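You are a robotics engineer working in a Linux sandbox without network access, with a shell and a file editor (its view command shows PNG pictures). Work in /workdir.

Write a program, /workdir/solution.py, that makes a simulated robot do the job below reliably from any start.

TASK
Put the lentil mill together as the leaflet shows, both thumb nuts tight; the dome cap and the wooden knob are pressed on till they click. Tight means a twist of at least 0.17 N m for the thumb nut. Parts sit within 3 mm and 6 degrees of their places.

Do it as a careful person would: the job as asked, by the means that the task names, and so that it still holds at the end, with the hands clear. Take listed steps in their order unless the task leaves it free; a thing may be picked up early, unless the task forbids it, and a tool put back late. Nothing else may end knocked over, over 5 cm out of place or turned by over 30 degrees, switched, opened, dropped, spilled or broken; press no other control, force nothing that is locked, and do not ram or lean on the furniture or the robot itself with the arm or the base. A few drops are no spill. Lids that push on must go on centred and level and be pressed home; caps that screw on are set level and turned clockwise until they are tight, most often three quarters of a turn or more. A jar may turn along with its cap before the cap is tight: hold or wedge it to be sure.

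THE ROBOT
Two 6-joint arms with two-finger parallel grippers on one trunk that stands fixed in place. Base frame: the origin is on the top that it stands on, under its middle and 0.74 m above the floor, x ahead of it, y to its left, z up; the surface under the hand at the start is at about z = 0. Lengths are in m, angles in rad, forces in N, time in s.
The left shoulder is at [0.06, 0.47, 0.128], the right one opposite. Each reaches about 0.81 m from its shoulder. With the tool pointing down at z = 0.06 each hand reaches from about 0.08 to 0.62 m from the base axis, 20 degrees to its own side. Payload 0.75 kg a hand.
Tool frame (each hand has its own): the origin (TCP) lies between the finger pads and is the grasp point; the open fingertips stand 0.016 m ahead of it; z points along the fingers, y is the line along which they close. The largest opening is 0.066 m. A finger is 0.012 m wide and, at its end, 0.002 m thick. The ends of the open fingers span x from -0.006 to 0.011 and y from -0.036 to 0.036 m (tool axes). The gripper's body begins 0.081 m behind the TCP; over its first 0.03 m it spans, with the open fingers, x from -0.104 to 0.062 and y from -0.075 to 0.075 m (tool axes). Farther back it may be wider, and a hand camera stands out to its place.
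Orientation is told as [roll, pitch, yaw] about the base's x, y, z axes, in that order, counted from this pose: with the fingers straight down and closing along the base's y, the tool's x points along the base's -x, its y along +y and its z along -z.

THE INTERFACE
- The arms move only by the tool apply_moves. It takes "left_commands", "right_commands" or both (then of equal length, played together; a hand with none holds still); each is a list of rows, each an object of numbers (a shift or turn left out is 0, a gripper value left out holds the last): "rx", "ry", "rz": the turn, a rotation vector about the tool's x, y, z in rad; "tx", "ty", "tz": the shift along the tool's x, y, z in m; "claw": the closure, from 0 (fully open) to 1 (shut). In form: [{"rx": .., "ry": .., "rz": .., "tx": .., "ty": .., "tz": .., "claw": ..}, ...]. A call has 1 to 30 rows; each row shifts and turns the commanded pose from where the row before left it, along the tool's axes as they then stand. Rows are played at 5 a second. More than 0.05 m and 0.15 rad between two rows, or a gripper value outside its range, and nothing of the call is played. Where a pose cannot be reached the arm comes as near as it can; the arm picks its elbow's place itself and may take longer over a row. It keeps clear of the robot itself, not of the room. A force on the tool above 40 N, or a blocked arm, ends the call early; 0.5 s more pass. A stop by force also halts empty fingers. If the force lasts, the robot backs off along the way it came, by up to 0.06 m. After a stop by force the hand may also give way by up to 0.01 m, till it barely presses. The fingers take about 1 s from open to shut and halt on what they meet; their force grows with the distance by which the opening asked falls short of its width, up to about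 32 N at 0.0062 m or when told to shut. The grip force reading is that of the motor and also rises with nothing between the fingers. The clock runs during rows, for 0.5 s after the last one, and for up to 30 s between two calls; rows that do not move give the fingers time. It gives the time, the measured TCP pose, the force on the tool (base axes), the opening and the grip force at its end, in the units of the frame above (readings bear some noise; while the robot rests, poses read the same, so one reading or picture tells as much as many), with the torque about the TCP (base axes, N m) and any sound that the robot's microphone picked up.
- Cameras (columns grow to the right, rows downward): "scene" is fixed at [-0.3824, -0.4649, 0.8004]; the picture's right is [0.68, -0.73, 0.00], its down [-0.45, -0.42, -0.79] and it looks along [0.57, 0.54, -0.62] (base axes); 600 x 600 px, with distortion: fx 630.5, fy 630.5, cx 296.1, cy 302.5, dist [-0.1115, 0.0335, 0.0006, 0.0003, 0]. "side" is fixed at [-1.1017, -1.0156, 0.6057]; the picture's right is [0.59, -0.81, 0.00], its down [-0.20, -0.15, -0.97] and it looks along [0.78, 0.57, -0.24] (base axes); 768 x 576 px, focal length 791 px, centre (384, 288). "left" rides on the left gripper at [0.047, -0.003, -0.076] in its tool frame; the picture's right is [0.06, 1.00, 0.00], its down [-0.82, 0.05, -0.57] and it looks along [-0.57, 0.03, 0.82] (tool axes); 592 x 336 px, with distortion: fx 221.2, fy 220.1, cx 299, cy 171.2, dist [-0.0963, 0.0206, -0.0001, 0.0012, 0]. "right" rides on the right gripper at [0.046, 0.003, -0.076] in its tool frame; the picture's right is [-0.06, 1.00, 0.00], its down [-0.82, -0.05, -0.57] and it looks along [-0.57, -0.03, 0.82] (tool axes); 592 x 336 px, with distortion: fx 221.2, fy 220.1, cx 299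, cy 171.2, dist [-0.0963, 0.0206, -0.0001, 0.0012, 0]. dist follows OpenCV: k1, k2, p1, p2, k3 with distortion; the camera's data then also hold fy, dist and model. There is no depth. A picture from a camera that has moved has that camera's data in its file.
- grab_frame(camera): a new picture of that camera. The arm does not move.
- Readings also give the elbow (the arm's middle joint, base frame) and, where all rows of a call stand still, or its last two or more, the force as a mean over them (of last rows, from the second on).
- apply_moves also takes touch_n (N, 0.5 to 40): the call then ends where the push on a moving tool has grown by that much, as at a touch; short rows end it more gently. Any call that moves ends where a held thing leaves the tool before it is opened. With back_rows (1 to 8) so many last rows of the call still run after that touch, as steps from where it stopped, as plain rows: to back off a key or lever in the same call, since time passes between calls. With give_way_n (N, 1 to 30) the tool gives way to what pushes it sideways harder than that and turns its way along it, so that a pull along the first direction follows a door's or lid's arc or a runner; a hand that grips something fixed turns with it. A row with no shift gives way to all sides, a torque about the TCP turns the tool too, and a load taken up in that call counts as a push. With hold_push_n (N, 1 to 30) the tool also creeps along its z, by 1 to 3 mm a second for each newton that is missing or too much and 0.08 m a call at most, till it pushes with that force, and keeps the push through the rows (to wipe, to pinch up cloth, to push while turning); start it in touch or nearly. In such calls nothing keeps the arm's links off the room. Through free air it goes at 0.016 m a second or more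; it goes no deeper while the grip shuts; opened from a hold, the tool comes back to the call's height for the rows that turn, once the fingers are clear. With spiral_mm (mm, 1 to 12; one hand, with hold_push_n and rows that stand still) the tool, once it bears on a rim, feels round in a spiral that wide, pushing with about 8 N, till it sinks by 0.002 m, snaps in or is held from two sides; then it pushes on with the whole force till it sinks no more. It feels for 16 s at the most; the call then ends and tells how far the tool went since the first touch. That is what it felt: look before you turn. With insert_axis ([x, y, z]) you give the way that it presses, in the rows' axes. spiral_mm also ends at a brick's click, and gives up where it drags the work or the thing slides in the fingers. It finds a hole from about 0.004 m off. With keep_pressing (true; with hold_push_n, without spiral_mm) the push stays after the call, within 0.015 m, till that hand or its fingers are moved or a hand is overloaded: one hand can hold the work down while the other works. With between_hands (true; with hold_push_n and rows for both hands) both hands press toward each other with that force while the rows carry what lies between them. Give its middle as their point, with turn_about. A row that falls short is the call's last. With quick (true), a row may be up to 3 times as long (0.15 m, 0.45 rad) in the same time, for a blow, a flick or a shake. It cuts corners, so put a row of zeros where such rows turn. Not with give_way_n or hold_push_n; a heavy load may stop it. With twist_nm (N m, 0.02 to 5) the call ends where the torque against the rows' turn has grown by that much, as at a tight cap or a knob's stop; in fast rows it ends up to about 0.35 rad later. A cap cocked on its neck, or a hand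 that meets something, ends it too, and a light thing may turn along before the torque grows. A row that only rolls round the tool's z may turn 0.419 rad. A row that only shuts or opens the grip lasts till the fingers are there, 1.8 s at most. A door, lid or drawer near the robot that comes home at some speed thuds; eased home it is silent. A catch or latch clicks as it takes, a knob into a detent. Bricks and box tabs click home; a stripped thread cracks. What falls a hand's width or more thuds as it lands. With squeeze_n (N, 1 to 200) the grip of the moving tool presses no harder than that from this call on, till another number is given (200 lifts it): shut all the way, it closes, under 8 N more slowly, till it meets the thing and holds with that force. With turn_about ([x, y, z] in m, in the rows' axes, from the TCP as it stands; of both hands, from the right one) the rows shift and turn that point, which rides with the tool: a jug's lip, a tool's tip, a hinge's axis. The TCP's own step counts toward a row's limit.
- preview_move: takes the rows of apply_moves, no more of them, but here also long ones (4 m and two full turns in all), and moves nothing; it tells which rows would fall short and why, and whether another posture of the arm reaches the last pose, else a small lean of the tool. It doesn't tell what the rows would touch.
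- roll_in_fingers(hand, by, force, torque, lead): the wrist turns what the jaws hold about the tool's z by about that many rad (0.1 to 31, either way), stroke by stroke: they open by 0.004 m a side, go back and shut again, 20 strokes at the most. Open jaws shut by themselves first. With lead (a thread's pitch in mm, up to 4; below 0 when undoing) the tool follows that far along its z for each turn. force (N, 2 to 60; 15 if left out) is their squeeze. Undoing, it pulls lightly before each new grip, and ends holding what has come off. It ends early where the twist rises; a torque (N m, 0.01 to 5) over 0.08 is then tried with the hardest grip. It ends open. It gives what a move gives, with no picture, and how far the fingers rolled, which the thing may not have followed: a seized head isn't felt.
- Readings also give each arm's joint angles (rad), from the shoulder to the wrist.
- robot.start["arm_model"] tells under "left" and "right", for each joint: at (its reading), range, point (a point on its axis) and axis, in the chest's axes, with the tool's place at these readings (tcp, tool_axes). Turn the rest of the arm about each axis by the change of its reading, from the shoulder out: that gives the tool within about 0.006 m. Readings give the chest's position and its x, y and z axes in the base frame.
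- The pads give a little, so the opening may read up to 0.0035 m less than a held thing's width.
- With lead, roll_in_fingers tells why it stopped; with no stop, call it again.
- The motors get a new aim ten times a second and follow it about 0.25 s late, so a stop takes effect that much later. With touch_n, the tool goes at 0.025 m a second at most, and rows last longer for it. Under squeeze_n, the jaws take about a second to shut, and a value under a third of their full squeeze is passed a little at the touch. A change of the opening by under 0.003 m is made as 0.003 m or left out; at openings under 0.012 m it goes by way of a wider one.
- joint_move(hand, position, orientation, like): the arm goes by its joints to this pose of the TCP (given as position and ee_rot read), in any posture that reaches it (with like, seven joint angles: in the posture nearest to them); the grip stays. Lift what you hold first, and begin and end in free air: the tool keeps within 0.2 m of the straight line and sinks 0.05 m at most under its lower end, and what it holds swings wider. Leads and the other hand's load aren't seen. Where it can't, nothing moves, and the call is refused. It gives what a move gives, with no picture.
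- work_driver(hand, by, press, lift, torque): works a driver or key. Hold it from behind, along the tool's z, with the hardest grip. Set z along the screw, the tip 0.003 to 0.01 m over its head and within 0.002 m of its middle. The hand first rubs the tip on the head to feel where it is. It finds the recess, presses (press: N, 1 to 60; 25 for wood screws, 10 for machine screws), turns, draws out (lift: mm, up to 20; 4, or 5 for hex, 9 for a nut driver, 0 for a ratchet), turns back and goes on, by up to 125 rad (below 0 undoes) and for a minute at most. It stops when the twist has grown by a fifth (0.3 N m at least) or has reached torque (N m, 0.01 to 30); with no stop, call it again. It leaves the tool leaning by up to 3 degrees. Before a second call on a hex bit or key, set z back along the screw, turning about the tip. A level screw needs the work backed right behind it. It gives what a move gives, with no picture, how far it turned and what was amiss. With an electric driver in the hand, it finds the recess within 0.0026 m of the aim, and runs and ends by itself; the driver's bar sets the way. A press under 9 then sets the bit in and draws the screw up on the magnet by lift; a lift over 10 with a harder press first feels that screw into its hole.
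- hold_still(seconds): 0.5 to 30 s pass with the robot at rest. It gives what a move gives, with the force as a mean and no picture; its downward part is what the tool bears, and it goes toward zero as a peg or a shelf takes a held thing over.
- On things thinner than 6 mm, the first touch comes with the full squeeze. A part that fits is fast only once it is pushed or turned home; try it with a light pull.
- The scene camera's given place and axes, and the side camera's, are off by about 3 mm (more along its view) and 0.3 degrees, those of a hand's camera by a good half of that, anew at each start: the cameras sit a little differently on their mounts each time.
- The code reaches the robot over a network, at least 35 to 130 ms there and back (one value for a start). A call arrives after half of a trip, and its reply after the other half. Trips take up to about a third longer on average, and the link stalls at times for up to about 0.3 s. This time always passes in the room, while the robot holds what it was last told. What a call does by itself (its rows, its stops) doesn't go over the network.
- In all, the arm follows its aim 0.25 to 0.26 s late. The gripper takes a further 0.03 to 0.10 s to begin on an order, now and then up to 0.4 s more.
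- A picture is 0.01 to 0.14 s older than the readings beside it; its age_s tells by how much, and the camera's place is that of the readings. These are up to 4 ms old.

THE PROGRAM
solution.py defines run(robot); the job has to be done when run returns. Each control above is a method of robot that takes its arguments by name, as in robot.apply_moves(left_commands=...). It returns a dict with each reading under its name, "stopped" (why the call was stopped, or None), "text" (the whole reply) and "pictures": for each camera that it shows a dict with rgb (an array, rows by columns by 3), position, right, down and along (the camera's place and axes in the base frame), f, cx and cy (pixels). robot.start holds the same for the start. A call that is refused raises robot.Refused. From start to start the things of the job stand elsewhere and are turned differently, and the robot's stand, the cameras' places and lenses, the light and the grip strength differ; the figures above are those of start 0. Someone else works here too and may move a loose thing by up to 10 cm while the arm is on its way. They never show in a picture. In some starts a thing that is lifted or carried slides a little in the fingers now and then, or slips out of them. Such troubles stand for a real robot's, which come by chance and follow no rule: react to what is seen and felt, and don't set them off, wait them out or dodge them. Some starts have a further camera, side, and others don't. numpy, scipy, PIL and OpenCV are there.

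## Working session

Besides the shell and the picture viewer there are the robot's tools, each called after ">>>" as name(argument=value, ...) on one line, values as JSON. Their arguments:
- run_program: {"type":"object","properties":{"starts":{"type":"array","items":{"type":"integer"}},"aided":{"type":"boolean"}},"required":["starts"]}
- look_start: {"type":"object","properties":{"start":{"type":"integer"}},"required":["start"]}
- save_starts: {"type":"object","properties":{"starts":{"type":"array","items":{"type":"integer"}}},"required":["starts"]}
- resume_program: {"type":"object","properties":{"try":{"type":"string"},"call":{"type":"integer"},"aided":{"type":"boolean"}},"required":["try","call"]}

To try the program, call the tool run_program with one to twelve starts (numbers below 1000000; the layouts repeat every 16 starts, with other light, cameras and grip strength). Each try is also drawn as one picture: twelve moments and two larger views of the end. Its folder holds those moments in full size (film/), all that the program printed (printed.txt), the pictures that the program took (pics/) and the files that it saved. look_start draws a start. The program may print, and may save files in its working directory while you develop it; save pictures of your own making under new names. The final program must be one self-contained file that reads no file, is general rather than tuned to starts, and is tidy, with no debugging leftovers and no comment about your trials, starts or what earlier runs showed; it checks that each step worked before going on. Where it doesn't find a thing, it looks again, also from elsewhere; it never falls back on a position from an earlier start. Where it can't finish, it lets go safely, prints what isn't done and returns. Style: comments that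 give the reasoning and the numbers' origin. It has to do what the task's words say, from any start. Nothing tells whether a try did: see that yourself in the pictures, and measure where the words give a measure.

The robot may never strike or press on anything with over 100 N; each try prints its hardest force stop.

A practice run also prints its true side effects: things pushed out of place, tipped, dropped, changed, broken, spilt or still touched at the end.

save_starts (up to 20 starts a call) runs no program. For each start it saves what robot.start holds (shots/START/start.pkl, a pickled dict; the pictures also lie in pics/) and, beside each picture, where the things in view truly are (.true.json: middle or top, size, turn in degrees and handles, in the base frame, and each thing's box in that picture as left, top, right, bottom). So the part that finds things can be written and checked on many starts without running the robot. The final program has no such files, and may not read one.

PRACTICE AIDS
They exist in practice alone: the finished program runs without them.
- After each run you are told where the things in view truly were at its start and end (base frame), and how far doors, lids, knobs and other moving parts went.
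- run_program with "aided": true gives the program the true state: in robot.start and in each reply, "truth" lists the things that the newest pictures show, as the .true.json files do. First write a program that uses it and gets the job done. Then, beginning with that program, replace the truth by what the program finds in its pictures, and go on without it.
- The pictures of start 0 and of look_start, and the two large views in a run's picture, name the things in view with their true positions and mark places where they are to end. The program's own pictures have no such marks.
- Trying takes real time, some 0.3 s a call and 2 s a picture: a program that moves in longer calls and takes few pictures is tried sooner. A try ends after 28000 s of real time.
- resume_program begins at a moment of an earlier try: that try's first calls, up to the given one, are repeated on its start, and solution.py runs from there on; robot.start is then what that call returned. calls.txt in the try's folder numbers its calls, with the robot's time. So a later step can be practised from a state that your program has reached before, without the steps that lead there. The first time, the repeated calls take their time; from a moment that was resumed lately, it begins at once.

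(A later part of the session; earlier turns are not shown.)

```bash
cd /workdir && cat src/b_models.py && cat src/f_arm.py
```

```text
# ----------------------------------------------------------------------------
# The mill and its parts, in mm as measured in close pictures. Each frame has z
# up from the thing's foot. The mill's x runs from the drawer's side to the
# back, its y along the two studs.
# ----------------------------------------------------------------------------

PLINTH = 8.0           # also the floor of the drawer's opening
DECK = 66.0            # top of the wooden body
FRONT = -52.0
STUD_Y = 70.0
POST_TOP = DECK + 20   # the hopper's ears lie here
STUD_TOP = DECK + 34.8
BEARING = DECK - 10    # the spindle's shoulder stands here
BLOCK_TOP = 17.0       # and here in its wooden block
CRANK_LENGTH = 64.0


def mill_model():
    shapes = [
        Block((FRONT, -85, PLINTH), (-FRONT, 85, DECK), skip=('-z',), bore=20),
        Block((-61.5, -97.3, 0), (61.5, 97.3, PLINTH), skip=('+z',), pitch=6),
        Lathe([(41.9, DECK), (17.8, DECK), (17.8, DECK - 20)], rims=[0, 1], pitch=2.5),
        Lathe([(33, DECK), (33, DECK + 8), (26, DECK + 8), (26, DECK)], rims=[1, 2], slot=5, pitch=2.5),
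        Lathe([(9, BEARING), (5.3, BEARING)]),
        Wire([(FRONT - 0.3, y, DECK + z) for y, z in ((22.2, -16.4), (22.2, -3.9), (-22.2, -3.9), (-22.2, -16.4))],
             pitch=2.5),
        Wire([(FRONT, y, z) for y, z in ((31, PLINTH), (31, 41.8), (-31, 41.8), (-31, PLINTH))], False, 2.5)]
    for side in (-1, 1):
        shapes.append(Lathe([(10.8, DECK), (8.8, DECK + 4), (8.9, POST_TOP + 0.2), (3, POST_TOP + 0.2), (3, STUD_TOP),
                             (0, STUD_TOP)], rims=[0, 2, 4], place=frame((0, side * STUD_Y * MM, 0))))
        shapes += [Wire([(end * 32.6, side * 5, DECK + 8), (end * 25.6, side * 5, DECK + 8)], False)
                   for end in (-1, 1)]
    return Model(*shapes)


def drawer_model():
    """Origin behind the front plate; x runs toward the back."""
    return Model(
        Block((0, -28.1, 0), (87.2, -23.9, 31.8), skip=('+y', '-x', '+x')),
        Block((0, 23.9, 0), (87.2, 28.1, 31.8), skip=('-y', '-x', '+x')),
        Block((83, -28.1, 0), (87.2, 28.1, 31.8), skip=('-x',)),
        Wire([(3.8, -23.9, 31.8), (83, -23.9, 31.8), (83, 23.9, 31.8), (3.8, 23.9, 31.8)], pitch=3),
        Block((-5.6, -32.7, 0), (0, 32.7, 37.7)),
        Lathe([(4.5, 5.6), (4.5, 15.1), (8.4, 15.1), (8.4, 22.5), (0, 22.5)], rims=[2, 3],
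              place=frame((0, 0, 19 * MM), turn((0, -np.pi / 2, 0)))))


def spindle_model():
    """Origin under its shoulder."""
    return Model(
        Lathe([(0, -12), (5, -12), (5, 0), (8, 0), (8, 10), (0, 10)], rims=[1, 3, 4], pitch=1),
        Block((-5, -5, 10), (5, 5, 25.9), 1),
        Lathe([(5, 25.9), (5, 76.3), (0, 76.3)], rims=[1]),
        Block((-3.5, -3.5, 76.3), (3.5, 3.5, 86.7), 1),
        Lathe([(2.3, 88.2), (2.3, 95.5), (1.8, 96), (0, 96)], rims=[0, 2], pitch=0.8))


def hopper_model():
    """The ears lie along x, the hub's two spokes along y."""
    ears = (-STUD_Y, STUD_Y)
    return Model(
        Lathe([(22.5, 3.5), (22.2, 12), (36.1, 36), (33.9, 36), (19.5, 12), (18.9, 3.5), (18.9, 0)],
              rims=[0, 2, 3, 5], pitch=2),
        Plate((*ears, 8.9), [(-STUD_Y, 12.1), (0, 27), (STUD_Y, 12.1)], 0, 3.5, 2, bore=19.4),
        Lathe([(9.6, 26.2), (9.6, 36), (5.4, 36), (5.4, 26.2)], rims=[0, 1, 2]),
        *[Lathe([(3.35, 3.5), (3.35, 0)], rims=[0], place=frame((x * MM, 0, 0))) for x in ears],
        *[Block((-2.5, y, 31), (2.5, y + 20.4, 34.5), 2, skip=('-y', '+y')) for y in (-30, 9.6)])


def ring_model():
    """The lugs lie along x."""
    return Model(Lathe([(23.9, 0), (23.9, 19.9), (18.9, 19.9), (15.7, 0), (23.9, 0)], rims=range(4)),
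                 Block((23.9, -4, 0), (31, 4, 6.8), 1.2, skip=('-x',)),
                 Block((-31, -4, 0), (-23.9, 4, 6.8), 1.2, skip=('+x',)))


def crank_model():
    """Origin in the square hole; x runs toward the pin."""
    return Model(Plate((0, CRANK_LENGTH, 5.5), [(0, 10.5), (CRANK_LENGTH, 8.9)], 6, 11.5),
                 Lathe([(0, 0), (10.5, 0), (10.5, 11.4)], rims=[1]),
                 Wire(square(3.72, 0), pitch=1), Wire(square(3.72, 11.5), pitch=1),
                 Lathe([(3.4, 0), (3.4, 11.5), (3.4, 24), (2.3, 25), (0, 25)], rims=[0, 1, 3], pitch=1,
                       place=frame((CRANK_LENGTH * MM, 0, 0))))


def dome(height):
    return Lathe([(3, 0), (8.6, 0), (8.5, 8.6), (8, 10.4), (6.8, 12.8), (3.8, 14.5), (0, 15)], rims=[0, 1], pitch=0.7,
                 place=frame(height * MM * UP))


def knob_body(x, z):
    return Lathe([(4.3, 0), (8.2, 0), (10.2, 6.4), (13.1, 14.7), (13.4, 21.6), (12, 23.7), (8, 29.2), (0, 29.2)],
                 rims=[0, 1, 6], pitch=1, place=frame((x * MM, 0, z * MM)))


MILL = mill_model()
MILL_BOX = Block((-58, -92, 0), (58, 92, DECK + 8))
LEAFLET_SIZE = (154, 211, 261)   # a board that leans back; its upper corner from the middle of its lower edge
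LEAFLET = Model(Wire(np.array(LEAFLET_SIZE) * [(0, -1, 0), (0, 1, 0), (1, 1, 1), (1, -1, 1)], pitch=6))
BLOCK = Model(Lathe([(27, -BLOCK_TOP), (27, 0), (0, 0)], rims=[0, 1], pitch=2))


# Leans of the hand about its closing axis, in the order tried: upright is best, leaning reaches farther.
LEANS = (0.0, -0.1, 0.1, -0.2, 0.2, -0.35, 0.35, -0.5, 0.5, -0.65, -0.8)


class Hold:
    """A way to hold a part: the pads close on point, across width, with the fingertips no lower than floor.

    spins lists the hand's headings in the part's frame, where only some will do; across is the strain
    of a heading along the part's y. The point lies ahead of the wrist's axis, along the tool's x, by as
    much as the middle of the pads does.
    """

    def __init__(self, point, width, floor, spins=np.arange(24) * np.pi / 12, leans=LEANS, ahead=2.0, across=0.0):
        self.point, self.spins, self.leans, self.across = np.array(point) * MM, spins, leans, across
        self.width, self.floor, self.ahead = width * MM, floor * MM, ahead * MM
        self.jaws = min(FULL_OPENING, self.width + 0.018)   # the opening with which the hand comes down

    def fits(self, opening):
        """Whether shut fingers that read opening have the part between them; the pads give by up to 3.5 mm."""
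        return max(0.001, self.width - 0.005) < opening < self.width + 0.003


class Kind:
    """A sort of part. The first of its holds is for fitting it; the others will do for moving it about.

    fold is the order of its symmetry about z (0: round). After a fall it may also come to rest
    tilted about its y by one of tilts, or about its x by one of rolls (degrees).
    """

    def __init__(self, name, model, fold, *holds, tilts=(), rolls=()):
        self.name, self.model, self.fold = name, model, fold
        self.holds, self.hold = holds, holds[0]
        self.cloud = model.cloud()
        self.rests = [self.resting(turn(np.radians(t)))
                      for t in [(0, 0, 0)] + [(0, t, 0) for t in tilts] + [(t, 0, 0) for t in rolls]]

    def resting(self, R):
        """The pose with axes R in which it lies on the table, in the middle of its footprint."""
        cloud = self.cloud @ R.T
        return frame(-cloud.min(0) - np.ptp(cloud, axis=0) * (0.5, 0.5, 0), R)

    def foot(self, place):
        return apply(place, self.cloud)[:, 2].min()

    def top(self, place):
        return apply(place, self.cloud)[:, 2].max()

    def grounded(self, place, like):
        """place, put back on what the part rests on at like."""
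        place = upright(place) if stands(like) else place
        return lifted(place, self.foot(like) - self.foot(place))

    def turns(self, step=np.pi / 12):
        """The turns about z that leave it looking the same."""
        return np.arange(0, 2 * np.pi - 1e-6, 2 * np.pi / self.fold if self.fold else step)


ALONG, ACROSS = (0, np.pi), (np.pi / 2, -np.pi / 2)
# Only with the hand headed like the drawer does its camera show the mill's opening. Leaning
# forward, the fingers would meet the mill; leaning far back, the drawer's front plate.
DRAWER = Kind('flour drawer', drawer_model(), 1, Hold((19, 0, 20), 56.2, 10, (0,), (0, -0.1, -0.2)),
              *[Hold((x, 0, 20), 56.2, 10, ALONG) for x in (42, 72)], Hold((85.1, 0, 25), 4.2, 16, ACROSS),
              *[Hold((42, y, 25), 4.2, 16, ALONG) for y in (-26, 26)])
DRAWER_KNOB = Hold((-19, 0, 18.5), 16.8, 0)
# All that shows of the drawer once it is in, as seen from over its knob: edges that are rounded seem to lie lower.
DRAWER_FRONT = Model(Block((-6.3, -32.7, 0.5), (0, 32.7, 35.4), 1.2),
                     Lathe([(4.5, 6.3), (4.5, 15.1), (8.4, 15.1), (8.4, 20.3), (2.5, 23.5), (0, 23.5)], rims=[2, 4],
                           pitch=1.2, place=frame((0, 0, 18.3 * MM), turn((0, -np.pi / 2, 0)))))
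SPINDLE = Kind('spindle', spindle_model(), 4, Hold((0, 0, 58), 10, 40), tilts=[92.5])
CONE = Kind('cone burr', Model(Lathe([(0, 0), (14, 0), (14, 10), (10.2, 20), (0, 20)], rims=[1, 3]),
                               Wire(square(5.2, 0), pitch=1), Wire(square(5.2, 20), pitch=1)),
            4, Hold((0, 0, 8), 28.3, 2.5), tilts=[90, 111, 180])
# On the ring the fingertips stay clear of its seat's rim. Its lugs have 1 mm of play, best judged from along them.
RING = Kind('ring burr', ring_model(), 2, Hold((0, 0, 15), 47.8, 11.5, across=0.4), rolls=[90, 180])
HOPPER = Kind('hopper', hopper_model(), 2, Hold((0, 0, 30), 19.2, 24, ACROSS), Hold((0, 0, 30), 19.2, 24))
# A nut is turned about the wrist's axis: the hand is upright, and the nut on that axis or nearly.
NUT = Kind('thumb nut', Model(Lathe([(3.6, 0), (6.8, 0), (6.8, 5), (11.7, 5), (11.7, 15), (3.1, 15), (3.6, 0)],
                                    rims=range(6), pitch=1)),
           0, Hold((0, 0, 15), 23.7, 7, leans=(0,), ahead=1.0), Hold((0, 0, 13), 23.7, 5), tilts=[45, 90, 180])
NUT_ON_STUD = Hold((0, 0, 15), 23.7, 8, ahead=0.0)
COLLAR = Kind('spacer collar', Model(Lathe([(10.55, 0), (10.55, 9.8), (5.15, 9.8), (5.15, 0), (10.55, 0)],
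                                           rims=[0, 1, 2], pitch=1)), 0, Hold((0, 0, 7), 21, 2), tilts=[90])
CRANK = Kind('mill crank', crank_model(), 1, Hold((25, 0, 8), 11, 2.5, ALONG), Hold((45, 0, 8), 11, 2.5, ALONG),
             Hold((0, 0, 8), 21, 2.5), Hold((CRANK_LENGTH, 0, 20), 6.8, 13.5), tilts=[190], rolls=[90, -90])
CAP = Kind('dome cap', Model(dome(0)), 0, Hold((0, 0, 6), 17, 2), tilts=[90, 180])
KNOB = Kind('wooden knob', Model(knob_body(0, 0)), 0, Hold((0, 0, 18), 26.6, 11), tilts=[71, 88, 127, 180])
KNOB_HEIGHT = 0.0292
RING_BODY, RING_LUGS = Model(RING.model.shapes[0]), Model(*RING.model.shapes[1:])
SPINDLE_IN_BLOCK = Model(*SPINDLE.model.shapes, *BLOCK.shapes)
CAPPED_CRANK = Model(*CRANK.model.shapes, dome(11.7))
KNOBBED_CRANK = Model(*CAPPED_CRANK.shapes, knob_body(CRANK_LENGTH, 13))
CRANK_SAG = frame(R=turn((0, 0.05, 0)))   # the play on its square lets the crank hang by 3 degrees
PIN_TOP = np.array([CRANK_LENGTH, 0, 25]) * MM


def seat(x, y, z, yaw=0.0):
    return frame(np.array([x, y, z]) * MM, yaw=yaw)


# The leaflet's steps, with each part's place in the mill's frame. The crank points at the right-hand stud.
STEPS = [(DRAWER, seat(FRONT, 0, PLINTH)),
         (SPINDLE, seat(0, 0, BEARING)),
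         (CONE, seat(0, 0, DECK)),
         (RING, seat(0, 0, DECK)),
         (HOPPER, seat(0, 0, POST_TOP, np.pi / 2)),
         (NUT, seat(0, STUD_Y, POST_TOP + 3.5)),
         (NUT, seat(0, -STUD_Y, POST_TOP + 3.5)),
         (COLLAR, seat(0, 0, POST_TOP + 36)),
         (CRANK, seat(0, 0, BEARING + 76.7, -np.pi / 2)),
         (CAP, seat(0, 0, BEARING + 88)),
         (KNOB, seat(0, -CRANK_LENGTH - 1.2, BEARING + 85.2, -np.pi / 2))]

# For each part: how high over its seat it must arrive to clear what it goes onto, and the heights
# over its seat at which it meets a close fit (mm).
WAYS_IN = {SPINDLE: (32, (12,)),
           CONE: (86, (78, 66.3, 16)),
           RING: (86, (8,)),
           HOPPER: (66, (31.8, 20.1, 14.8)),
           NUT: (11.3, (11.3,)),
           COLLAR: (30, (22, 10.3)),
           CRANK: (19.7, (11.7,)),
           CAP: (8, (8,)),
           KNOB: (13.3, (13.3,))}



# ----------------------------------------------------------------------------
# Moving an arm
# ----------------------------------------------------------------------------

class Trouble(Exception):
    """A step did not go as it should."""


class NotFound(Trouble):
    """A whole search was in vain."""


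# A moving joint trails its aim by BAND (rad) for its friction, and by DROOP per N m of the arm's weight.
BAND = np.array([5.0, 11.0, 8.0, 2.5, 2.5, 5.0]) * 1e-3
DROOP = np.array([0.0, 2.8, 2.7, 10.0, 10.0, 0.0]) * 1e-3


class Arm:
    """One arm. Goals are true poses; aim is the commanded pose, in the terms of the readings."""

    def __init__(self, robot, side, rig):
        self.robot, self.side, self.rig, self.chain = robot, side, rig, rig.chains[side]
        self.heard = ''   # the sounds since it was last cleared
        self.note(robot.start)
        self.held = self.hold = self.grip = None   # the part in the fingers, how it is held, its pose in the tool's frame
        self.trim = self.droop(self.q)   # what the aim needs beyond the friction, learnt on the spot
        self.lose_aim()
        # Out of the other arm's way and the cameras', the hand high in front of its own shoulder.
        self.home = self.need(frame((0.36, 0.96 * self.chain.shoulder[1], 0.27), hand_axes()))
        self.blank = Shot(robot.start['pictures'][side])   # tells what the camera would show from elsewhere
        self.blank.mask_fingers(inverse(rig.mounts[side]), FULL_OPENING)

    def note(self, reply):
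        self.reply = reply
        joints = read_joints(reply, self.side)
        # The pose is read with more digits than the joints are.
        q = self.chain.solve(read_pose(reply, self.side), joints)
        self.q = q if q is not None and np.abs(q - joints).max() < 0.02 else joints
        self.opening = reply[self.side + '_opening']
        self.force = np.array(reply[self.side + '_wrist_force'], float)
        self.twist = reply[self.side + '_torque'][2]
        self.listen(reply)

    def listen(self, reply):
        self.heard += reply.get('text', '').partition('heard:')[2].partition('\n')[0]

    @property
    def pose(self):
        return self.rig.tool(self.side, self.q)

    def droop(self, q):
        return -DROOP * self.rig.sag_rows(self.side, q).sum(1)

    def rough(self, goal, margin=0.04):
        """Readings for a true pose, good to a millimetre or two, or None within margin (rad) of out of reach."""
        wrist = 1 if goal[2, 2] < -0.3 else -1   # a level hand has its wrist bent upward
        q = self.chain.outline(goal, wrist)
        if q is None:
            return None
        q -= self.rig.errors(self.side)[:6]
        low, high = self.chain.range.T
        # The arm is straight at an elbow reading of 0.2; near that it is too weak outward.
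        # It would meet the robot's body turned inward by over 1.345, or with the elbow folded to 2.6.
        good = q[0] < 1.335 - margin and 0.3 + 3 * margin < q[2] < 2.56 - margin and abs(q[3]) < 1.7 and wrist * q[4] > 0.15
        return q if good and (q > low + 0.01 + margin).all() and (q < high - 0.01 - margin).all() else None

    def need(self, goal):
        """The exact readings for a true pose."""
        q = self.rough(goal, 0.0)
        if q is not None:
            offsets = self.rig.offsets(self.side, q)
            q = self.chain.solve(goal, q + offsets)
        if q is None:
            raise Trouble('a pose is out of reach')
        return q - offsets

    def play(self, path, width=None, **options):
        """Sends the aim through path (joint readings), one row each."""
        for first in range(0, len(path), 30):
            rows, aim = [], self.aim
            for q in path[first:first + 30]:
                step = gap(inverse(aim) @ self.chain.forward(q), np.eye(4))
                if abs(step[5]) > 0.15:
                    step[:5] = 0   # only a pure roll may be that long
                row = dict(zip(('tx', 'ty', 'tz', 'rx', 'ry', 'rz'), map(float, step)))
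                if width is not None:
                    row['claw'] = float(np.clip(1 - width / FULL_OPENING, 0, 1))
                rows.append(row)
                aim = aim @ nudge(np.eye(4), step)
            self.note(self.robot.apply_moves(**{self.side + '_commands': rows}, **options))
            self.aim, self.aim_q = aim, q
            log_move(self, path[first:first + 30], width)  # DEV
            if self.reply['stopped'] or 'out of reach' in self.reply['text']:
                self.lose_aim()
                if 'twist_nm' in options and any(why in self.reply['text'] for why in ('torque grew', 'left the tool')):
                    return   # a nut has come to its seat, or the fingers slip round it
                raise Trouble(self.reply['stopped'] or 'a move fell short')

    def lose_aim(self):
        """After a call that ended early: the aim is then the measured pose."""
        self.aim_q, self.aim = self.q, self.chain.forward(self.q)

    def anchor(self, goal=None):
        """Rows only shift the aim, and their sum drifts; a joint move, in free air, sets it outright."""
        q = self.q if goal is None else goal
        q = q + self.droop(q)
        aim = self.chain.forward(q)
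        angles = Rotation.from_matrix(aim[:3, :3] @ HAND_DOWN).as_euler('xyz')
        self.note(self.robot.joint_move(hand=self.side, position=aim[:3, 3].tolist(), orientation=angles.tolist(),
                                        like=np.insert(q, 2, 0.0).tolist()))
        self.aim, self.aim_q, self.trim = aim, q, self.droop(q)

    def pace(self, path, speed):
        """Rows along a path of joint readings: at most speed (m/s), eased at both ends."""
        path = np.array(path)
        poses = [self.chain.forward(q) for q in path]
        steps = np.array([gap(b, a) for a, b in zip(poses, poses[1:])])
        # In rows: 5 a second, each turning 0.12 rad at most (the limit is 0.15).
        length = np.r_[0, np.cumsum(np.maximum(np.linalg.norm(steps[:, :3], axis=1) / (speed / 5),
                                               np.linalg.norm(steps[:, 3:], axis=1) / 0.12) + 1e-9)]
        whole = max(1, int(np.ceil(length[-1])))
        shares = np.cumsum([0.5] + [1.0] * (whole - 1) + [0.35, 0.15] if whole > 1 else [0.7, 0.3])
        return np.array([np.interp(shares / shares[-1] * length[-1], length, column) for column in path.T]).T

    def swing(self, stops, speed=0.2, width=None):
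        """Goes through the readings in stops, in straight lines of the joints."""
        corners = [self.aim_q] + [q + self.droop(q) for q in stops]
        path = np.vstack([corners[0]] + [np.linspace(a, b, 12)[1:] for a, b in zip(corners, corners[1:])])
        self.trim = self.droop(stops[-1])
        self.play(list(self.pace(path, speed)) + [path[-1]] * 2, width)

    def line(self, start, goal):
        """The readings along a straight line between two true poses."""
        step = gap(goal, start)
        count = 2 + int(np.linalg.norm(step[:3]) / 0.01 + np.linalg.norm(step[3:]) / 0.1)
        path = np.array([self.need(nudge(start, share * step)) for share in np.linspace(0, 1, count)])
        if np.abs(np.diff(path, axis=0)).max() > 1:
            raise Trouble('a line leads across the end of the wrist\'s range')
        return path

    def glide(self, goal, speed=0.05, start=None, width=None, rest=1):
        """Goes straight to goal. Each joint's aim leads by its friction, so that all set off together."""
        path = self.line(self.pose if start is None else start, goal)
        rows = self.pace(path, speed)
        heading = np.diff(np.vstack([path[0], rows]), axis=0) / np.linalg.norm(
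            np.diff(np.vstack([path[0], rows]), axis=0), axis=1, keepdims=True).clip(1e-9)
        # A joint that has next to no way to go gets no lead, and stays where it sticks.
        lead = BAND * np.clip(heading * np.linalg.norm(path[-1] - path[0]) / 0.002, -1, 1)
        rows = list(rows + lead + self.trim)
        if np.linalg.norm(gap(self.chain.forward(rows[0]), self.aim)[3:]) > 0.14:
            rows = list(self.pace([self.aim_q, rows[0]], speed)) + rows[1:]   # too long a turn for one row
        self.play(rows + rows[-1:] * rest, width)

    def arrive(self, goal, back, tolerance=1.6 * MM):
        """Glides to goal; if it ends too far off, it backs away by back and comes in again with a better aim."""
        self.glide(goal)
        for _ in range(3):
            miss = self.miss(goal, (0, 0, 0.01))
            log('   arrive', miss * 1e3, gap(goal, self.pose)[3:] * 1e3)  # DEV
            if np.abs(miss).max() < tolerance:
                break
            self.trim += 0.7 * (self.need(goal) - self.q).clip(-0.012, 0.012)
            self.glide(nudge(goal, np.r_[back, 0, 0, 0]), rest=0)
            self.glide(goal)

    def miss(self, goal, point):
        """Where point (tool's frame) should be, less where it is."""
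        return apply(goal, point) - apply(self.pose, point)

    def settle(self, goal, point, tolerance, tries=8):
        """Brings point (tool's frame) sideways within tolerance of where goal has it.

        Sticking joints cannot make tiny steps, but they repeat a longer one well. So the arm backs off
        upward and comes in again the same way, with its last miss added to the aim.
        """
        q = self.need(goal)
        rising = np.sign(self.chain.jacobian(q)[1][2])
        away = np.where([0, 1, 1, 0, 0, 0], rising, 1.0)
        for attempt in range(tries):
            far, near = q + self.trim + away * (BAND + 0.008), q + self.trim - away * BAND
            first = list(self.pace([self.aim_q, far], 0.08))
            self.play(first + [far + (near - far) * s for s in (0.5, 0.7, 0.85, 1.0, 1.0)] + [near + away * BAND / 2])
            miss = self.miss(goal, point)
            log('   settle', attempt, miss * 1e3)  # DEV
            self.trim += (q - self.q).clip(-0.015, 0.015) / (1.2 + 0.6 * attempt)
            if np.hypot(*miss[:2]) < tolerance and abs(miss[2]) < 2 * MM:
                return True
        return False

    def dip(self, depth, speed=0.015):
        """Lowers (or raises) the tool by the shoulder alone: level with the shoulder, that is straight down,
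        and the other joints stay stuck just where they were set."""
        rate = self.chain.jacobian(self.q)[1][2, 1]
        start, end = self.aim_q.copy(), self.aim_q.copy()
        start[1] = self.q[1] + self.trim[1] - np.sign(rate * depth) * BAND[1]
        end[1] = start[1] - depth / rate
        self.play(list(np.linspace(start, end, 2 + int(abs(depth) / speed * 5))[1:]) + [end])

    def poise(self, goal, point, drop, tolerance):
        """Sets the tool where a dip by drop will bring it to goal."""
        q = self.need(goal)
        q[1] += drop / self.chain.jacobian(q)[1][2, 1]
        hover = self.rig.tool(self.side, q)
        miss = self.miss(hover, point)
        if np.hypot(*miss[:2]) > tolerance or abs(miss[2]) > 0.0025 or np.abs(gap(hover, self.pose)[3:]).max() > 0.015:
            self.settle(hover, point, tolerance, 4)

    def feel(self, push, spiral):
        """Lets the robot rub the held part round on a rim (spiral, in mm) and push it in where it sinks."""
        self.note(self.robot.apply_moves(**{self.side + '_commands': [{}] * 5}, hold_push_n=push, spiral_mm=spiral,
                                         insert_axis=(-self.aim[2, :3]).tolist()))
        log('   felt', brief(self).split('left tool went')[-1])  # DEV
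        self.lose_aim()

    def roll(self, wrist, step=0.4, **options):
        """Turns the last joint alone, to the reading wrist."""
        end = np.r_[self.aim_q[:5], wrist]
        self.play(list(np.linspace(self.aim_q, end, 2 + int(abs(wrist - self.aim_q[5]) / step))[1:]) + [end], **options)

    def relax(self):
        """Takes any push off, so that the hand stays where it is when the fingers open."""
        self.play([self.q + self.trim])

    def fingers(self, width, squeeze=200):
        self.play([self.aim_q] * 3, width, squeeze_n=squeeze)

    def look(self):
        reply = self.robot.grab_frame(camera=self.side)
        self.listen(reply)
        shot = Shot(reply['pictures'][self.side])
        shot.truth = note_truth(reply)  # DEV
        q = self.chain.solve(shot.pose @ inverse(self.rig.mounts[self.side]), self.q)
        self.q = self.q if q is None else q
        shot.side, shot.q, shot.opening = self.side, self.q, self.opening
        self.rig.place(shot)
        return shot
```

```bash
cd /workdir && grep -nE "ROUND|TROUBLE|DROPPED|found|shift|set down|opening|loose" runs/028_start74/dev.txt | awk 'f||/DROPPED/{f=1;print}' | cut -c1-230 | head -90; cat devlog.py | head -120
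```

```text
70:   DROPPED flour drawer [159.7 112.2  34.2]
78:found 4 hopper(315,395)0.70/0.4 crank(209,-183)0.70/0.4 ring(127,-57)0.68/0.4 spindle(379,-70)0.68/0.5 drawer(154,128)0.57/1.8 cone(383,-142)0.70/0.4 nut(266,-112)0.70/0.4 nut(242,-59)0.70/0.4 collar(366,253)0.70/0.4 cap(200,-2
79:   CHECK flour drawer loose 143
80:ROUND flour drawer loose 7 282.1
81:  shift flour drawer left 0 1.192 [183.8  88. ]
82:   #39 loose 0.53 321 [153.  126.5   0.5] 65  T[176, 157, 19] -26 0
83:   #40 loose 0.51 321 [153.1 126.7   0.9] 65  T[176, 157, 19] -26 0
85:   opening 55.0 56.2 25.5
88:   set down [ 1.2 -1.6 -1.2  1.3 -2.5  5.2]
90:ROUND flour drawer missing 8 314.1
96:found 3 spindle(379,-70)0.70/0.4 hopper(315,395)0.70/0.4 crank(209,-183)0.70/0.4 ring(127,-57)0.68/0.5 drawer(183,91)0.49/1.9 cone(383,-142)0.70/0.4 nut(266,-112)0.70/0.4 collar(366,253)0.70/0.4 nut(242,-59)0.69/0.6 knob(265,-2
97:   CHECK flour drawer loose 169
98:ROUND flour drawer loose 9 329.8
100:   #46 loose 0.48 319 [181.9  90.8   0.5] -60  T[207, 61, 19] -151 0
104:   opening 55.0 56.2 25.2
107:ROUND flour drawer held 10 347.8
123:ROUND flour drawer perched 11 381.1
125:   #50 loose 0.56 161 [244.1  70.3   7. ] 1  T[284, 69, 27] -89 2
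128:   opening 15.4 16.8 24.7
134:ROUND flour drawer perched 12 400.8
136:   #51 loose 0.56 165 [285.2  72.7   7.9] 0  T[326, 70, 27] -91 0
138:   CHECK spindle loose 216
139:STEP spindle loose 1 403.5
141:   #52 loose 0.61 344 [380.1 -70.2  16.7] 90  T[386, -73, 59] -89 0
143:   opening 8.9 10.0 25.7
146:ROUND spindle held 2 417.2
158:   CHECK cone burr loose 237
159:STEP cone burr loose 1 440.4
160:  shift cone burr right 0 2.014 [220.  40.]
161:   #57 loose 0.66 156 [ 384.8 -140.7    1.8] 134  T[389, -145, 10] -136 0
162:   #58 loose 0.72 156 [ 384.4 -140.9    2.2] 134  T[389, -145, 10] -136 0
164:   opening 28.3 28.3 24.9
167:   set down [ 0.7  1.  -0.8 -3.9 -2.6  2.7]
168:   CHECK cone burr loose 255
169:ROUND cone burr loose 2 470.6
171:   #61 loose 0.67 159 [218.3  38.8   1.6] 150  T[226, 38, 10] -121 0
173:   opening 27.9 28.3 25.2
176:ROUND cone burr held 3 489.0
190:   CHECK ring burr loose 279
191:STEP ring burr loose 1 516.2
193:   #66 loose 0.57 313 [125.3 -55.8   1.2] 73  T[132, -56, 10] 162 0
194:   #67 loose 0.57 312 [125.2 -56.1   1.4] 73  T[132, -56, 10] 162 0
197:   opening 46.8 47.8 24.6
201:ROUND ring burr held 2 530.8
217:   CHECK hopper loose 305
218:STEP hopper loose 1 559.4
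220:   #72 loose 0.71 500 [315.3 394.1  -0.3] 142  T[327, 391, 18] -39 0
223:   opening 17.8 19.2 25.0
226:ROUND hopper held 2 572.8
241:   CHECK thumb nut loose 331
242:STEP thumb nut loose 1 603.9
243:  shift thumb nut right 0 0.236 [220.  40.]
244:   #77 loose 0.76 146 [ 267.4 -112.7    1.3] 0  T[272, -114, 8] -144 0
246:   opening 22.1 23.7 25.3
249:TROUBLE stopped in row 22 (right hand): the held thing left the tool; the commanded pose is now the measured one ['advance:2661', 'fetch:2574', 'shift:2530', 'set_down:2066', 'travel:1390', 'swing:1076', 'play:1043']
250:ROUND thumb nut held 2 625.2
251:   DROPPED thumb nut [223.3  43.   34.9]
257:found 3 crank(209,-183)0.70/0.4 collar(366,253)0.70/0.4 cap(195,-25)0.70/0.4 nut(242,-59)0.67/0.8 knob(265,-26)0.61/0.9 nut(261,39)0.57/1.5^180
258:   CHECK thumb nut loose 355
259:ROUND thumb nut loose 3 653.7
261:   #82 loose 0.64 146 [240.9 -55.8   1.9] -90  T[247, -58, 8] -71 0
264:   opening 21.9 23.7 24.4
267:ROUND thumb nut held 4 672.7
315:   CHECK thumb nut loose 488
316:STEP thumb nut loose 1 879.3
317:  shift wooden knob left 0 1.096 [160. 100.]
318:   #86 loose 0.69 145 [263.  -23.2   1. ] 0  T[270, -25, 15] 165 0
319:   #87 loose 0.65 145 [263.1 -22.7   0.9] 0  T[270, -25, 15] 165 0
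321:   opening 25.0 26.6 25.1
325:   set down [-0.6 -0.1  1.2 -0.4  2.8 -0.4]
326:   CHECK thumb nut loose 505
327:ROUND thumb nut loose 2 910.9
328:TROUBLE no grip suits the thumb nut ['advance:2661', 'fetch:2576', 'free:2556']
329:ROUND thumb nut missing 3 910.9
335:found 3 crank(209,-183)0.70/0.4 knob(160,102)0.72/0.9 collar(366,253)0.70/0.4 cap(195,-25)0.70/0.4 nut(261,39)0.56/1.5^180
336:   CHECK thumb nut loose 515
337:ROUND thumb nut loose 4 929.5
338:TROUBLE no grip suits the thumb nut ['advance:2661', 'fetch:2576', 'free:2556']
339:ROUND thumb nut missing 5 929.5
345:found 3 crank(209,-183)0.70/0.4 cap(199,-22)0.73/0.9 collar(366,253)0.70/0.4 knob(160,102)0.70/0.4 nut(261,39)0.56/1.5^180
346:   CHECK thumb nut loose 524
347:ROUND thumb nut loose 6 952.2
348:TROUBLE no grip suits the thumb nut ['advance:2661', 'fetch:2576', 'free:2556']
349:ROUND thumb nut missing 7 952.2
355:found 3 crank(209,-183)0.70/0.4 cap(199,-22)0.78/0.5 collar(366,253)0.70/0.4 knob(160,102)0.70/0.4 nut(261,39)0.57/1.5^180
356:   CHECK thumb nut loose 533
357:ROUND thumb nut loose 8 975.4
358:TROUBLE no grip suits the thumb nut ['advance:2661', 'fetch:2576', 'free:2556']
359:ROUND thumb nut missing 9 975.4
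365:found 3 crank(209,-183)0.70/0.4 cap(199,-22)0.77/0.9 collar(366,253)0.70/0.4 knob(160,102)0.70/0.4 nut(261,39)0.56/1.5^180

import pickle, time, traceback, base64, zlib
np.set_printoptions(suppress=True,precision=1,linewidth=250)
_LOG=open('dev.txt','w');TRUTH={}
def log(*a):
    print(*[(round(float(x),3) if isinstance(x,float) else x) for x in a],file=_LOG,flush=True)
def note_truth(reply):
    t=reply.get('truth')
    for x in t or []: TRUTH.setdefault(x['name'],[]).append(x)
    return t
_N=[0]
def keep(shot,tag,**kw):
    if not hasattr(shot,'number'):
        _N[0]+=1;shot.number=_N[0]
        d={k:getattr(shot,k,None) for k in('focal','centre','dist','pose','side','q','opening','tool','number','truth')};d.update(kw,tag=tag,png=cv2.imencode('.png',shot.rgb)[1])
        with open('shots.pkl','ab') as f: pickle.dump(d,f)
def log_sight(tag,part,sight,shot,extra=''):
    name=part.kind.name if part else ''
    keep(shot,tag)
    with open('sights.pkl','ab') as f: pickle.dump((shot.number,tag,name,sight and sight.pose,sight and sight.score),f)
    t=[x for x in getattr(shot,'truth',None) or [] if x['name']==name]
    if t and sight: t=min(t,key=lambda x:np.linalg.norm(np.array(x['centre'])-(shot.tool[:3,3] if tag!='loose' else sight.place[:3,3])));t=f"T{[round(c*1000) for c in t['centre']]} {t['yaw']:.0f} {t['tilt']}"
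    log(f'   #{shot.number}',tag,*((round(sight.score,2),sight.count) if sight else ('none',)),*([sight.place[:3,3]*1e3,round(np.degrees(yaw_of(sight.place)))] if sight and tag in('loose','held') else []),extra,t if t and tag in('loose','held') else '')
def log_move(arm,path,width):
    with open('moves.pkl','ab') as f: pickle.dump((arm.side,np.array(path),arm.q,arm.force,arm.opening,arm.held and arm.held.kind.name,arm.reply['time']),f)
    if arm.reply['stopped'] or 'out of reach' in arm.reply['text']: log('   !!',brief(arm))
def brief(arm):
    return ' | '.join(l for l in arm.reply['text'].split('\n') if not l.startswith(('left_','right_','chest','time','left joints','right joints')))[:500]
def sound(arm): return brief(arm)
def tell(arm):
    shot=arm.look();keep(shot,'tell');names=('flour drawer',) if arm.held and arm.held.kind is DRAWER else ('spindle','mill crank','dome cap','wooden knob')
    return ' '.join(f"{t['name'].split()[-1][:2]}{[round(c*1000) for c in t['centre']]}{t['yaw']:.0f}/{t['tilt']}" for t in shot.truth or [] if t['name'] in names and t['centre'][2]>0.02).replace(', ',',')
class Counted:
    def __init__(s,r,n=0): s._r,s.n=r,n
    def __getattr__(s,k):
        f=getattr(s._r,k)
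        if k in('start','Refused'): return f
        def g(**kw): s.n+=1;return f(**kw)
        return g
def checkpoint(job,tag,**kw):
    P=job.parts;d=dict(call=job.robot.n,tag=tag,kw=kw,start={k:v for k,v in job.start0.items() if k!='truth'},rig={k:getattr(job.rig,k) for k in('x','mill_guess','sights')},
      parts=[(p.seat,p.place,p.state,p.on_stud,p.tumbled) for p in P],job={k:getattr(job,k) for k in('leaflet','block')},
      arms=[dict({k:getattr(a,k) for k in('q','aim','aim_q','trim','grip','home','opening','force')},held=a.held and P.index(a.held),hold=a.held and a.held.kind.holds.index(a.hold)) for a in(job.left,job.right)])
    d['start']['pictures']={k:dict(v,rgb=0*v['rgb']) for k,v in d['start']['pictures'].items()}
    with open('states.pkl','ab') as f: pickle.dump(d,f)
    log('   CHECK',tag,job.robot.n)
def restore(robot,blob):
    d=pickle.loads(zlib.decompress(base64.b64decode(blob)));K={k.name:k for k,_ in STEPS}
    class Rb: start=d['start']
    job=Job(Rb);job.start0=d['start'];job.robot=job.left.robot=job.right.robot=Counted(robot,d['call'])
    job.rig.__dict__.update(d['rig']);job.__dict__.update(d['job'])
    for p,x in zip(job.parts,d['parts']): p.seat,p.place,p.state,p.on_stud,p.tumbled=(*x,False)[:5]
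    for a,x in zip((job.left,job.right),d['arms']):
        a.__dict__.update(x);a.held=None if x['held'] is None else job.parts[x['held']];a.hold=a.held and a.held.kind.holds[x['hold']]
    return job,d['kw']
KINDS={k.name:k for k,_ in STEPS}
def place_of(t):
    k=KINDS[t['name']];dy,dx={DRAWER:(90,-32),RING:(90,0),CRANK:(0,-31)}.get(k,(0,0))
    return frame([*t['centre'][:2],BLOCK_TOP*MM*(k is SPINDLE)],yaw=np.radians(t['yaw']+dy))@frame((dx*MM,0,0))
def log_rig(job):
    rig=job.rig
    pickle.dump(({k:getattr(rig,k) for k in('x','mill_guess','sights')},job.leaflet,{k:v for k,v in job.robot.start.items() if k!='truth'}),open('rig.pkl','wb'))
    log('rig',np.degrees(rig.x[:6]),np.degrees(rig.x[15:21]),rig.mill[:3,3]*1e3,job.leaflet is not None and job.leaflet[:2,3]*1e3)
def log_found(chosen,shots):
    log('found',len(shots),' '.join(f"{l.kind.name.split()[-1 if l.kind not in(CONE,RING) else 0]}({l.place[0,3]*1e3:.0f},{l.place[1,3]*1e3:.0f}){l.score:.2f}/{l.weight:.1f}{'' if stands(l.place) else '^%.0f'%np.degrees(np.arccos(l.place[2,2].clip(-1,1)))}" for l in chosen))
def log_after(job,arm,part):
    if part.kind is not KNOB:
        shot=arm.look();s=job.sight_perched(shot,part);log_sight('after',part,s,shot,s and gap(s.place,job.rig.mill@part.seat)*1e3)
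def log_round(job,part,n,troubled):
    if not hasattr(job,'start0'): job.start0=job.robot.start
    if max(a.reply['time'] for a in job.arms)>1900: raise Trouble('DEV time cap')
    if not troubled: checkpoint(job,part.kind.name+' '+part.state)
    log('STEP' if n==1 else 'ROUND',part.kind.name,part.state,n,max(a.reply['time'] for a in job.arms))
```

```bash
cd /workdir && awk 'NR>365' runs/028_start74/dev.txt | grep -vE "search|tour|CHECK" | cut -c1-200 | tail -50; cat off.py; cat sim2.py; cat embed.py tail1.py
```

```text
ROUND thumb nut loose 10 998.2
TROUBLE no grip suits the thumb nut ['advance:2661', 'fetch:2576', 'free:2556']
ROUND thumb nut missing 11 998.2
found 3 crank(209,-183)0.70/0.4 cap(199,-21)0.73/0.9 collar(366,253)0.70/0.4 knob(160,102)0.70/0.4 nut(261,39)0.57/1.5^180
ROUND thumb nut loose 12 1021.2
TROUBLE no grip suits the thumb nut ['advance:2661', 'fetch:2576', 'free:2556']
ROUND thumb nut missing 13 1021.2
found 4 crank(209,-183)0.70/0.4 cap(199,-22)0.72/0.5 collar(366,253)0.70/0.4 knob(160,102)0.61/0.8 nut(261,39)0.55/1.5^180
ROUND thumb nut loose 14 1049.3
TROUBLE no grip suits the thumb nut ['advance:2661', 'fetch:2576', 'free:2556']
ROUND thumb nut missing 15 1049.3
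found 3 crank(209,-183)0.70/0.4 collar(366,253)0.70/0.4 cap(199,-22)0.70/0.4 nut(260,41)0.64/1.6 knob(160,102)0.59/0.8
ROUND thumb nut loose 16 1071.8
  shift thumb nut right 1 4.808 [240. -40.]
   #112 loose 0.69 120 [262.2  37.5  -2.4] 0  T[268, 36, 8] -142 180
   #113 loose 0.72 117 [262.5  37.4  -2.2] 0  T[268, 36, 8] -142 180
   arrive [ 1.7 -0.8 -2.6] [-6.1  7.  -1.4]
   arrive [ 1.8 -2.2 -2.8] [-8.7 -2.8 -1. ]
   arrive [ 2.1 -0.7 -2.5] [ 1.2 -2.5 -0.9]
   opening 22.1 23.7 24.9
   #114 held 0.57 84 [265.2  35.   -2.9] -1 [-1.6  0.1  0.8  0.1 -0.6 15.3] T[271, 34, 8] -137 180
   #115 held 0.52 90 [244.9 -40.5  19.9] 0 [-0.2 -0.   0.4  0.2 -2.1  2.8] T[250, -41, 31] -136 179
   set down [-0.2  1.1  3.2  8.4  0.2  4.1]
ROUND thumb nut missing 17 1113.1
found 3 crank(209,-183)0.70/0.4 collar(366,253)0.70/0.4 knob(160,102)0.65/0.8 nut(241,-41)0.63/1.9^180 cap(200,-21)0.62/2.0
ROUND thumb nut loose 18 1150.2
  shift thumb nut right 0 0.282 [179.5  30.8]
   #119 loose 0.6 196 [242.  -40.5  16.3] -79  T[247, -41, 8] -136 180
   arrive [0.2 0.5 0.3] [4.1 2.8 2.1]
   opening 22.9 23.7 24.8
   #120 held 0.6 184 [242.1 -40.8  17.1] 66 [ -0.6   0.3  -0.3  -0.1   1.4 -50.2] T[247, -42, 8] -136 180
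   #121 held 0.59 182 [182.8  31.4  42.1] 30 [  0.1   0.1   0.1  -0.3   0.7 -12.6] T[190, 41, 43] -3 89
   set down [-2.2  0.6 -0.3 -6.7  8.2 -1.7]
TROUBLE a pose is out of reach ['advance:2661', 'fetch:2574', 'shift:2530', 'set_down:2070', 'let_go:2061', 'rise_clear:1407', 'glide:1089', 'line:1082', 'need:1020']
ROUND thumb nut loose 19 1181.1
TROUBLE a pose is out of reach ['take_stock:2643', 'rise_clear:1407', 'glide:1089', 'line:1082', 'need:1020']
ROUND thumb nut loose 20 1181.1
TROUBLE a pose is out of reach ['take_stock:2643', 'rise_clear:1407', 'glide:1089', 'line:1082', 'need:1020']
ROUND thumb nut loose 21 1181.1
TROUBLE a pose is out of reach ['take_stock:2643', 'rise_clear:1407', 'glide:1089', 'line:1082', 'need:1020']
ROUND thumb nut loose 22 1181.1
TROUBLE a pose is out of reach ['take_stock:2643', 'rise_clear:1407', 'glide:1089', 'line:1082', 'need:1020']
ROUND thumb nut loose 23 1181.1
TROUBLE a pose is out of reach ['take_stock:2643', 'rise_clear:1407', 'glide:1089', 'line:1082', 'need:1020']
ROUND thumb nut loose 24 1181.1
TROUBLE a pose is out of reach ['take_stock:2643', 'rise_clear:1407', 'glide:1089', 'line:1082', 'need:1020']
from lib2 import *
import zlib,base64,time
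src=open('devlog.py').read();exec(src[src.index('def restore'):src.index('def log_rig')])
def Counted(r,n): return r
def job_at(run,call=None):
    D=loadall(f'runs/{run}/states.pkl');d=D[-1] if call is None else [x for x in D if x['call']==call][0]
    return restore(None,base64.b64encode(zlib.compress(pickle.dumps(d))))[0]
def why(job,arm,tool,opening,clutter,rise):
    q,above=arm.rough(tool),arm.rough(lifted(tool,rise))
    if q is None or above is None:
        o=arm.chain.outline(tool);return 'reach%s'%('' if o is None else np.round(o-job.rig.errors(arm.side)[:6],2))
    if min(job.off_wall(arm,q,tool),job.off_wall(arm,above,tool))<0: return 'wall'
    c=clutter[clutter[:,2]>apply(tool,FINGER_TIP)[:,2].min()-1.2*MM]
    return 'gap %.1f'%(1e3*min(room(lifted(tool,rise*s),opening,c) for s in(0,.5,1)))
# kinematic stand-in: planner coverage. args: seeds mode(0 plain,1 moved,2 fallen)
from lib2 import *
import lib2,json,time
from t7 import place_of,KINDS
def nm(k): return k.name.split()[-1 if k not in(CONE,RING) else 0][:4]
def tilt(p): return round(np.degrees(np.arccos(np.clip(p[2,2],-1,1))))
_T={}
def layout(n):
    if n not in _T:
        out={}
        for f in glob.glob(f'/workdir/shots/{n}/pics/*.true.json'):
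            t=json.load(open(f))
            for x in t if isinstance(t,list) else t['things']: out[x['name'],round(x['centre'][0],2),round(x['centre'][1],2)]=x
        _T[n]=list(out.values())
    return _T[n]
def make(seed):
    rng=np.random.default_rng(seed);T=layout(seed%16)
    class Rb: start=st
    job=Job(Rb);my,lf=pickle.load(open('/workdir/tmp/furn.pkl','rb'))[seed%16];my=min((.07,.12,.17),key=lambda y:abs(y-my))
    job.rig.mill_guess=frame((0.345,my,0));job.leaflet=lf
    for o in(0,15): job.rig.x[o:o+6]=rng.normal(size=6)*np.radians([1.3,.6,.6,3,1,2.5])
    for p in job.parts: p.state='gone'
    for t in T:
        if t['name'] in KINDS:
            p=next((p for p in job.parts if p.kind.name==t['name'] and p.state=='gone'),None)
            if p: job.put(p,place_of(t))
    for p in job.those('gone'): p.state='fitted';p.place=job.rig.mill@p.seat
    for a in job.arms: a.q=a.home
    return job,rng
def free_pose(job,rng,part,R,centre,radius):
    cl=job.clutter(part);cl=cl[cl[:,2]<0.1]
    cl=np.vstack([cl]+[a.chain.shoulder*(1,1,0)+lattice((-0.1,0.1),(-0.1,0.1),0,0.01) for a in job.arms])
    tree=cKDTree(cl[:,:2])
    for _ in range(200):
        a=rng.uniform(0,6.3);pl=frame(centre+radius*np.sqrt(rng.uniform(0.1,1))*np.array([np.cos(a),np.sin(a),0]))@R()
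        if tree.query(footprint(apply(pl,part.kind.cloud)))[0].min()>0.008 and pl[0,3]>0.07: return pl
def play(seed,mode):
    job,rng=make(seed);out=[];t0=time.time();ps=job.those('loose');victim=ps[rng.integers(len(ps))]
    if mode==2:
        ps=[p for p in ps if len(p.kind.rests)>1];victim=ps[rng.integers(len(ps))]
    hit=[mode==0];note=['']
    def take(part,plan):
        if part is victim and not hit[0]:
            hit[0]=True;k=part.kind;c=part.place[:3,3]*(1,1,0)
            if mode==1:
                R=lambda:frame(part.place[:3,3]*(0,0,1),yaw=yaw_of(part.place)+rng.uniform(-.5,.5));pl=free_pose(job,rng,part,R,c,0.1)
                if k is SPINDLE: pl=None
            else:
                r=k.rests[rng.integers(k is not SPINDLE,len(k.rests))];R=lambda:frame(yaw=rng.uniform(0,6.3))@r;pl=free_pose(job,rng,part,R,c,0.08)
            if pl is not None: job.put(part,pl);note[0]=f'[{nm(k)}^{tilt(pl)} {pl[0,3]*1e3:.0f},{pl[1,3]*1e3:.0f}]';out.append('*');return False
        a=plan.arm;a.held,a.hold,a.grip,part.state=part,plan.hold,inverse(plan.grip),'held'
        a.need(part.place@plan.grip);a.need(plan.place@plan.grip)
        out.append(f'{nm(part.kind)}{a.side[0].upper()}{plan.strain:.1f}');return True
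    def set_down(arm,place):
        p=arm.held;arm.held=None
        if p.kind is CRANK and 0.3<abs(place[2,1])<0.9: place=frame(place[:3,3]*(1,1,0),yaw=np.arctan2(*place[1::-1,0]))@CRANK.rests[2 if place[2,1]>0 else 3]
        p.place,p.state=place,'loose';out[-1]+=f'>{tilt(place)}'
    job.take,job.set_down=take,set_down;fail=''
    for part in job.parts:
        for n in range(12):
            if part.state!='loose': break
            try: job.fetch(part)
            except Trouble as e: fail+=f' FAIL {e} ({part.place[0,3]*1e3:.0f},{part.place[1,3]*1e3:.0f})^{tilt(part.place)}';break
        else: fail+=' LOOP '+nm(part.kind)
        part.state,part.place,job.left.held='fitted',job.rig.mill@part.seat,None
    return job,note[0],fail,out,time.time()-t0
if __name__=='__main__':
  bad=0;ts=[]
  for seed in eval(sys.argv[1]):
    job,note,fail,out,dt=play(seed,int(sys.argv[2]));ts.append(dt);bad+=bool(fail)
    if fail or len(sys.argv)>3: print(seed,f'{dt:.0f}s',note,fail,' '.join(out) if len(sys.argv)>3 else '',flush=True)
  print('bad',bad,'of',len(ts),'time',np.mean(ts).round(1),np.max(ts).round(1))
# embed.py RUN CALL tail.py -> solution.py that resumes from that checkpoint
import sys,pickle,zlib,base64,os
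f=open(f'runs/{sys.argv[1]}/states.pkl','rb')
while 1:
    d=pickle.load(f)
    if d['call']==int(sys.argv[2]): break
os.system('./build.sh '+sys.argv[3])
open('solution.py','a').write('\nBLOB=%r\n'%base64.b64encode(zlib.compress(pickle.dumps(d))))
def run(robot):
    job,kw=restore(robot,BLOB)
    try: job.assemble()
    except Trouble as t: print('giving up',t)
    job.withdraw()
    print([p.state for p in job.parts])
```

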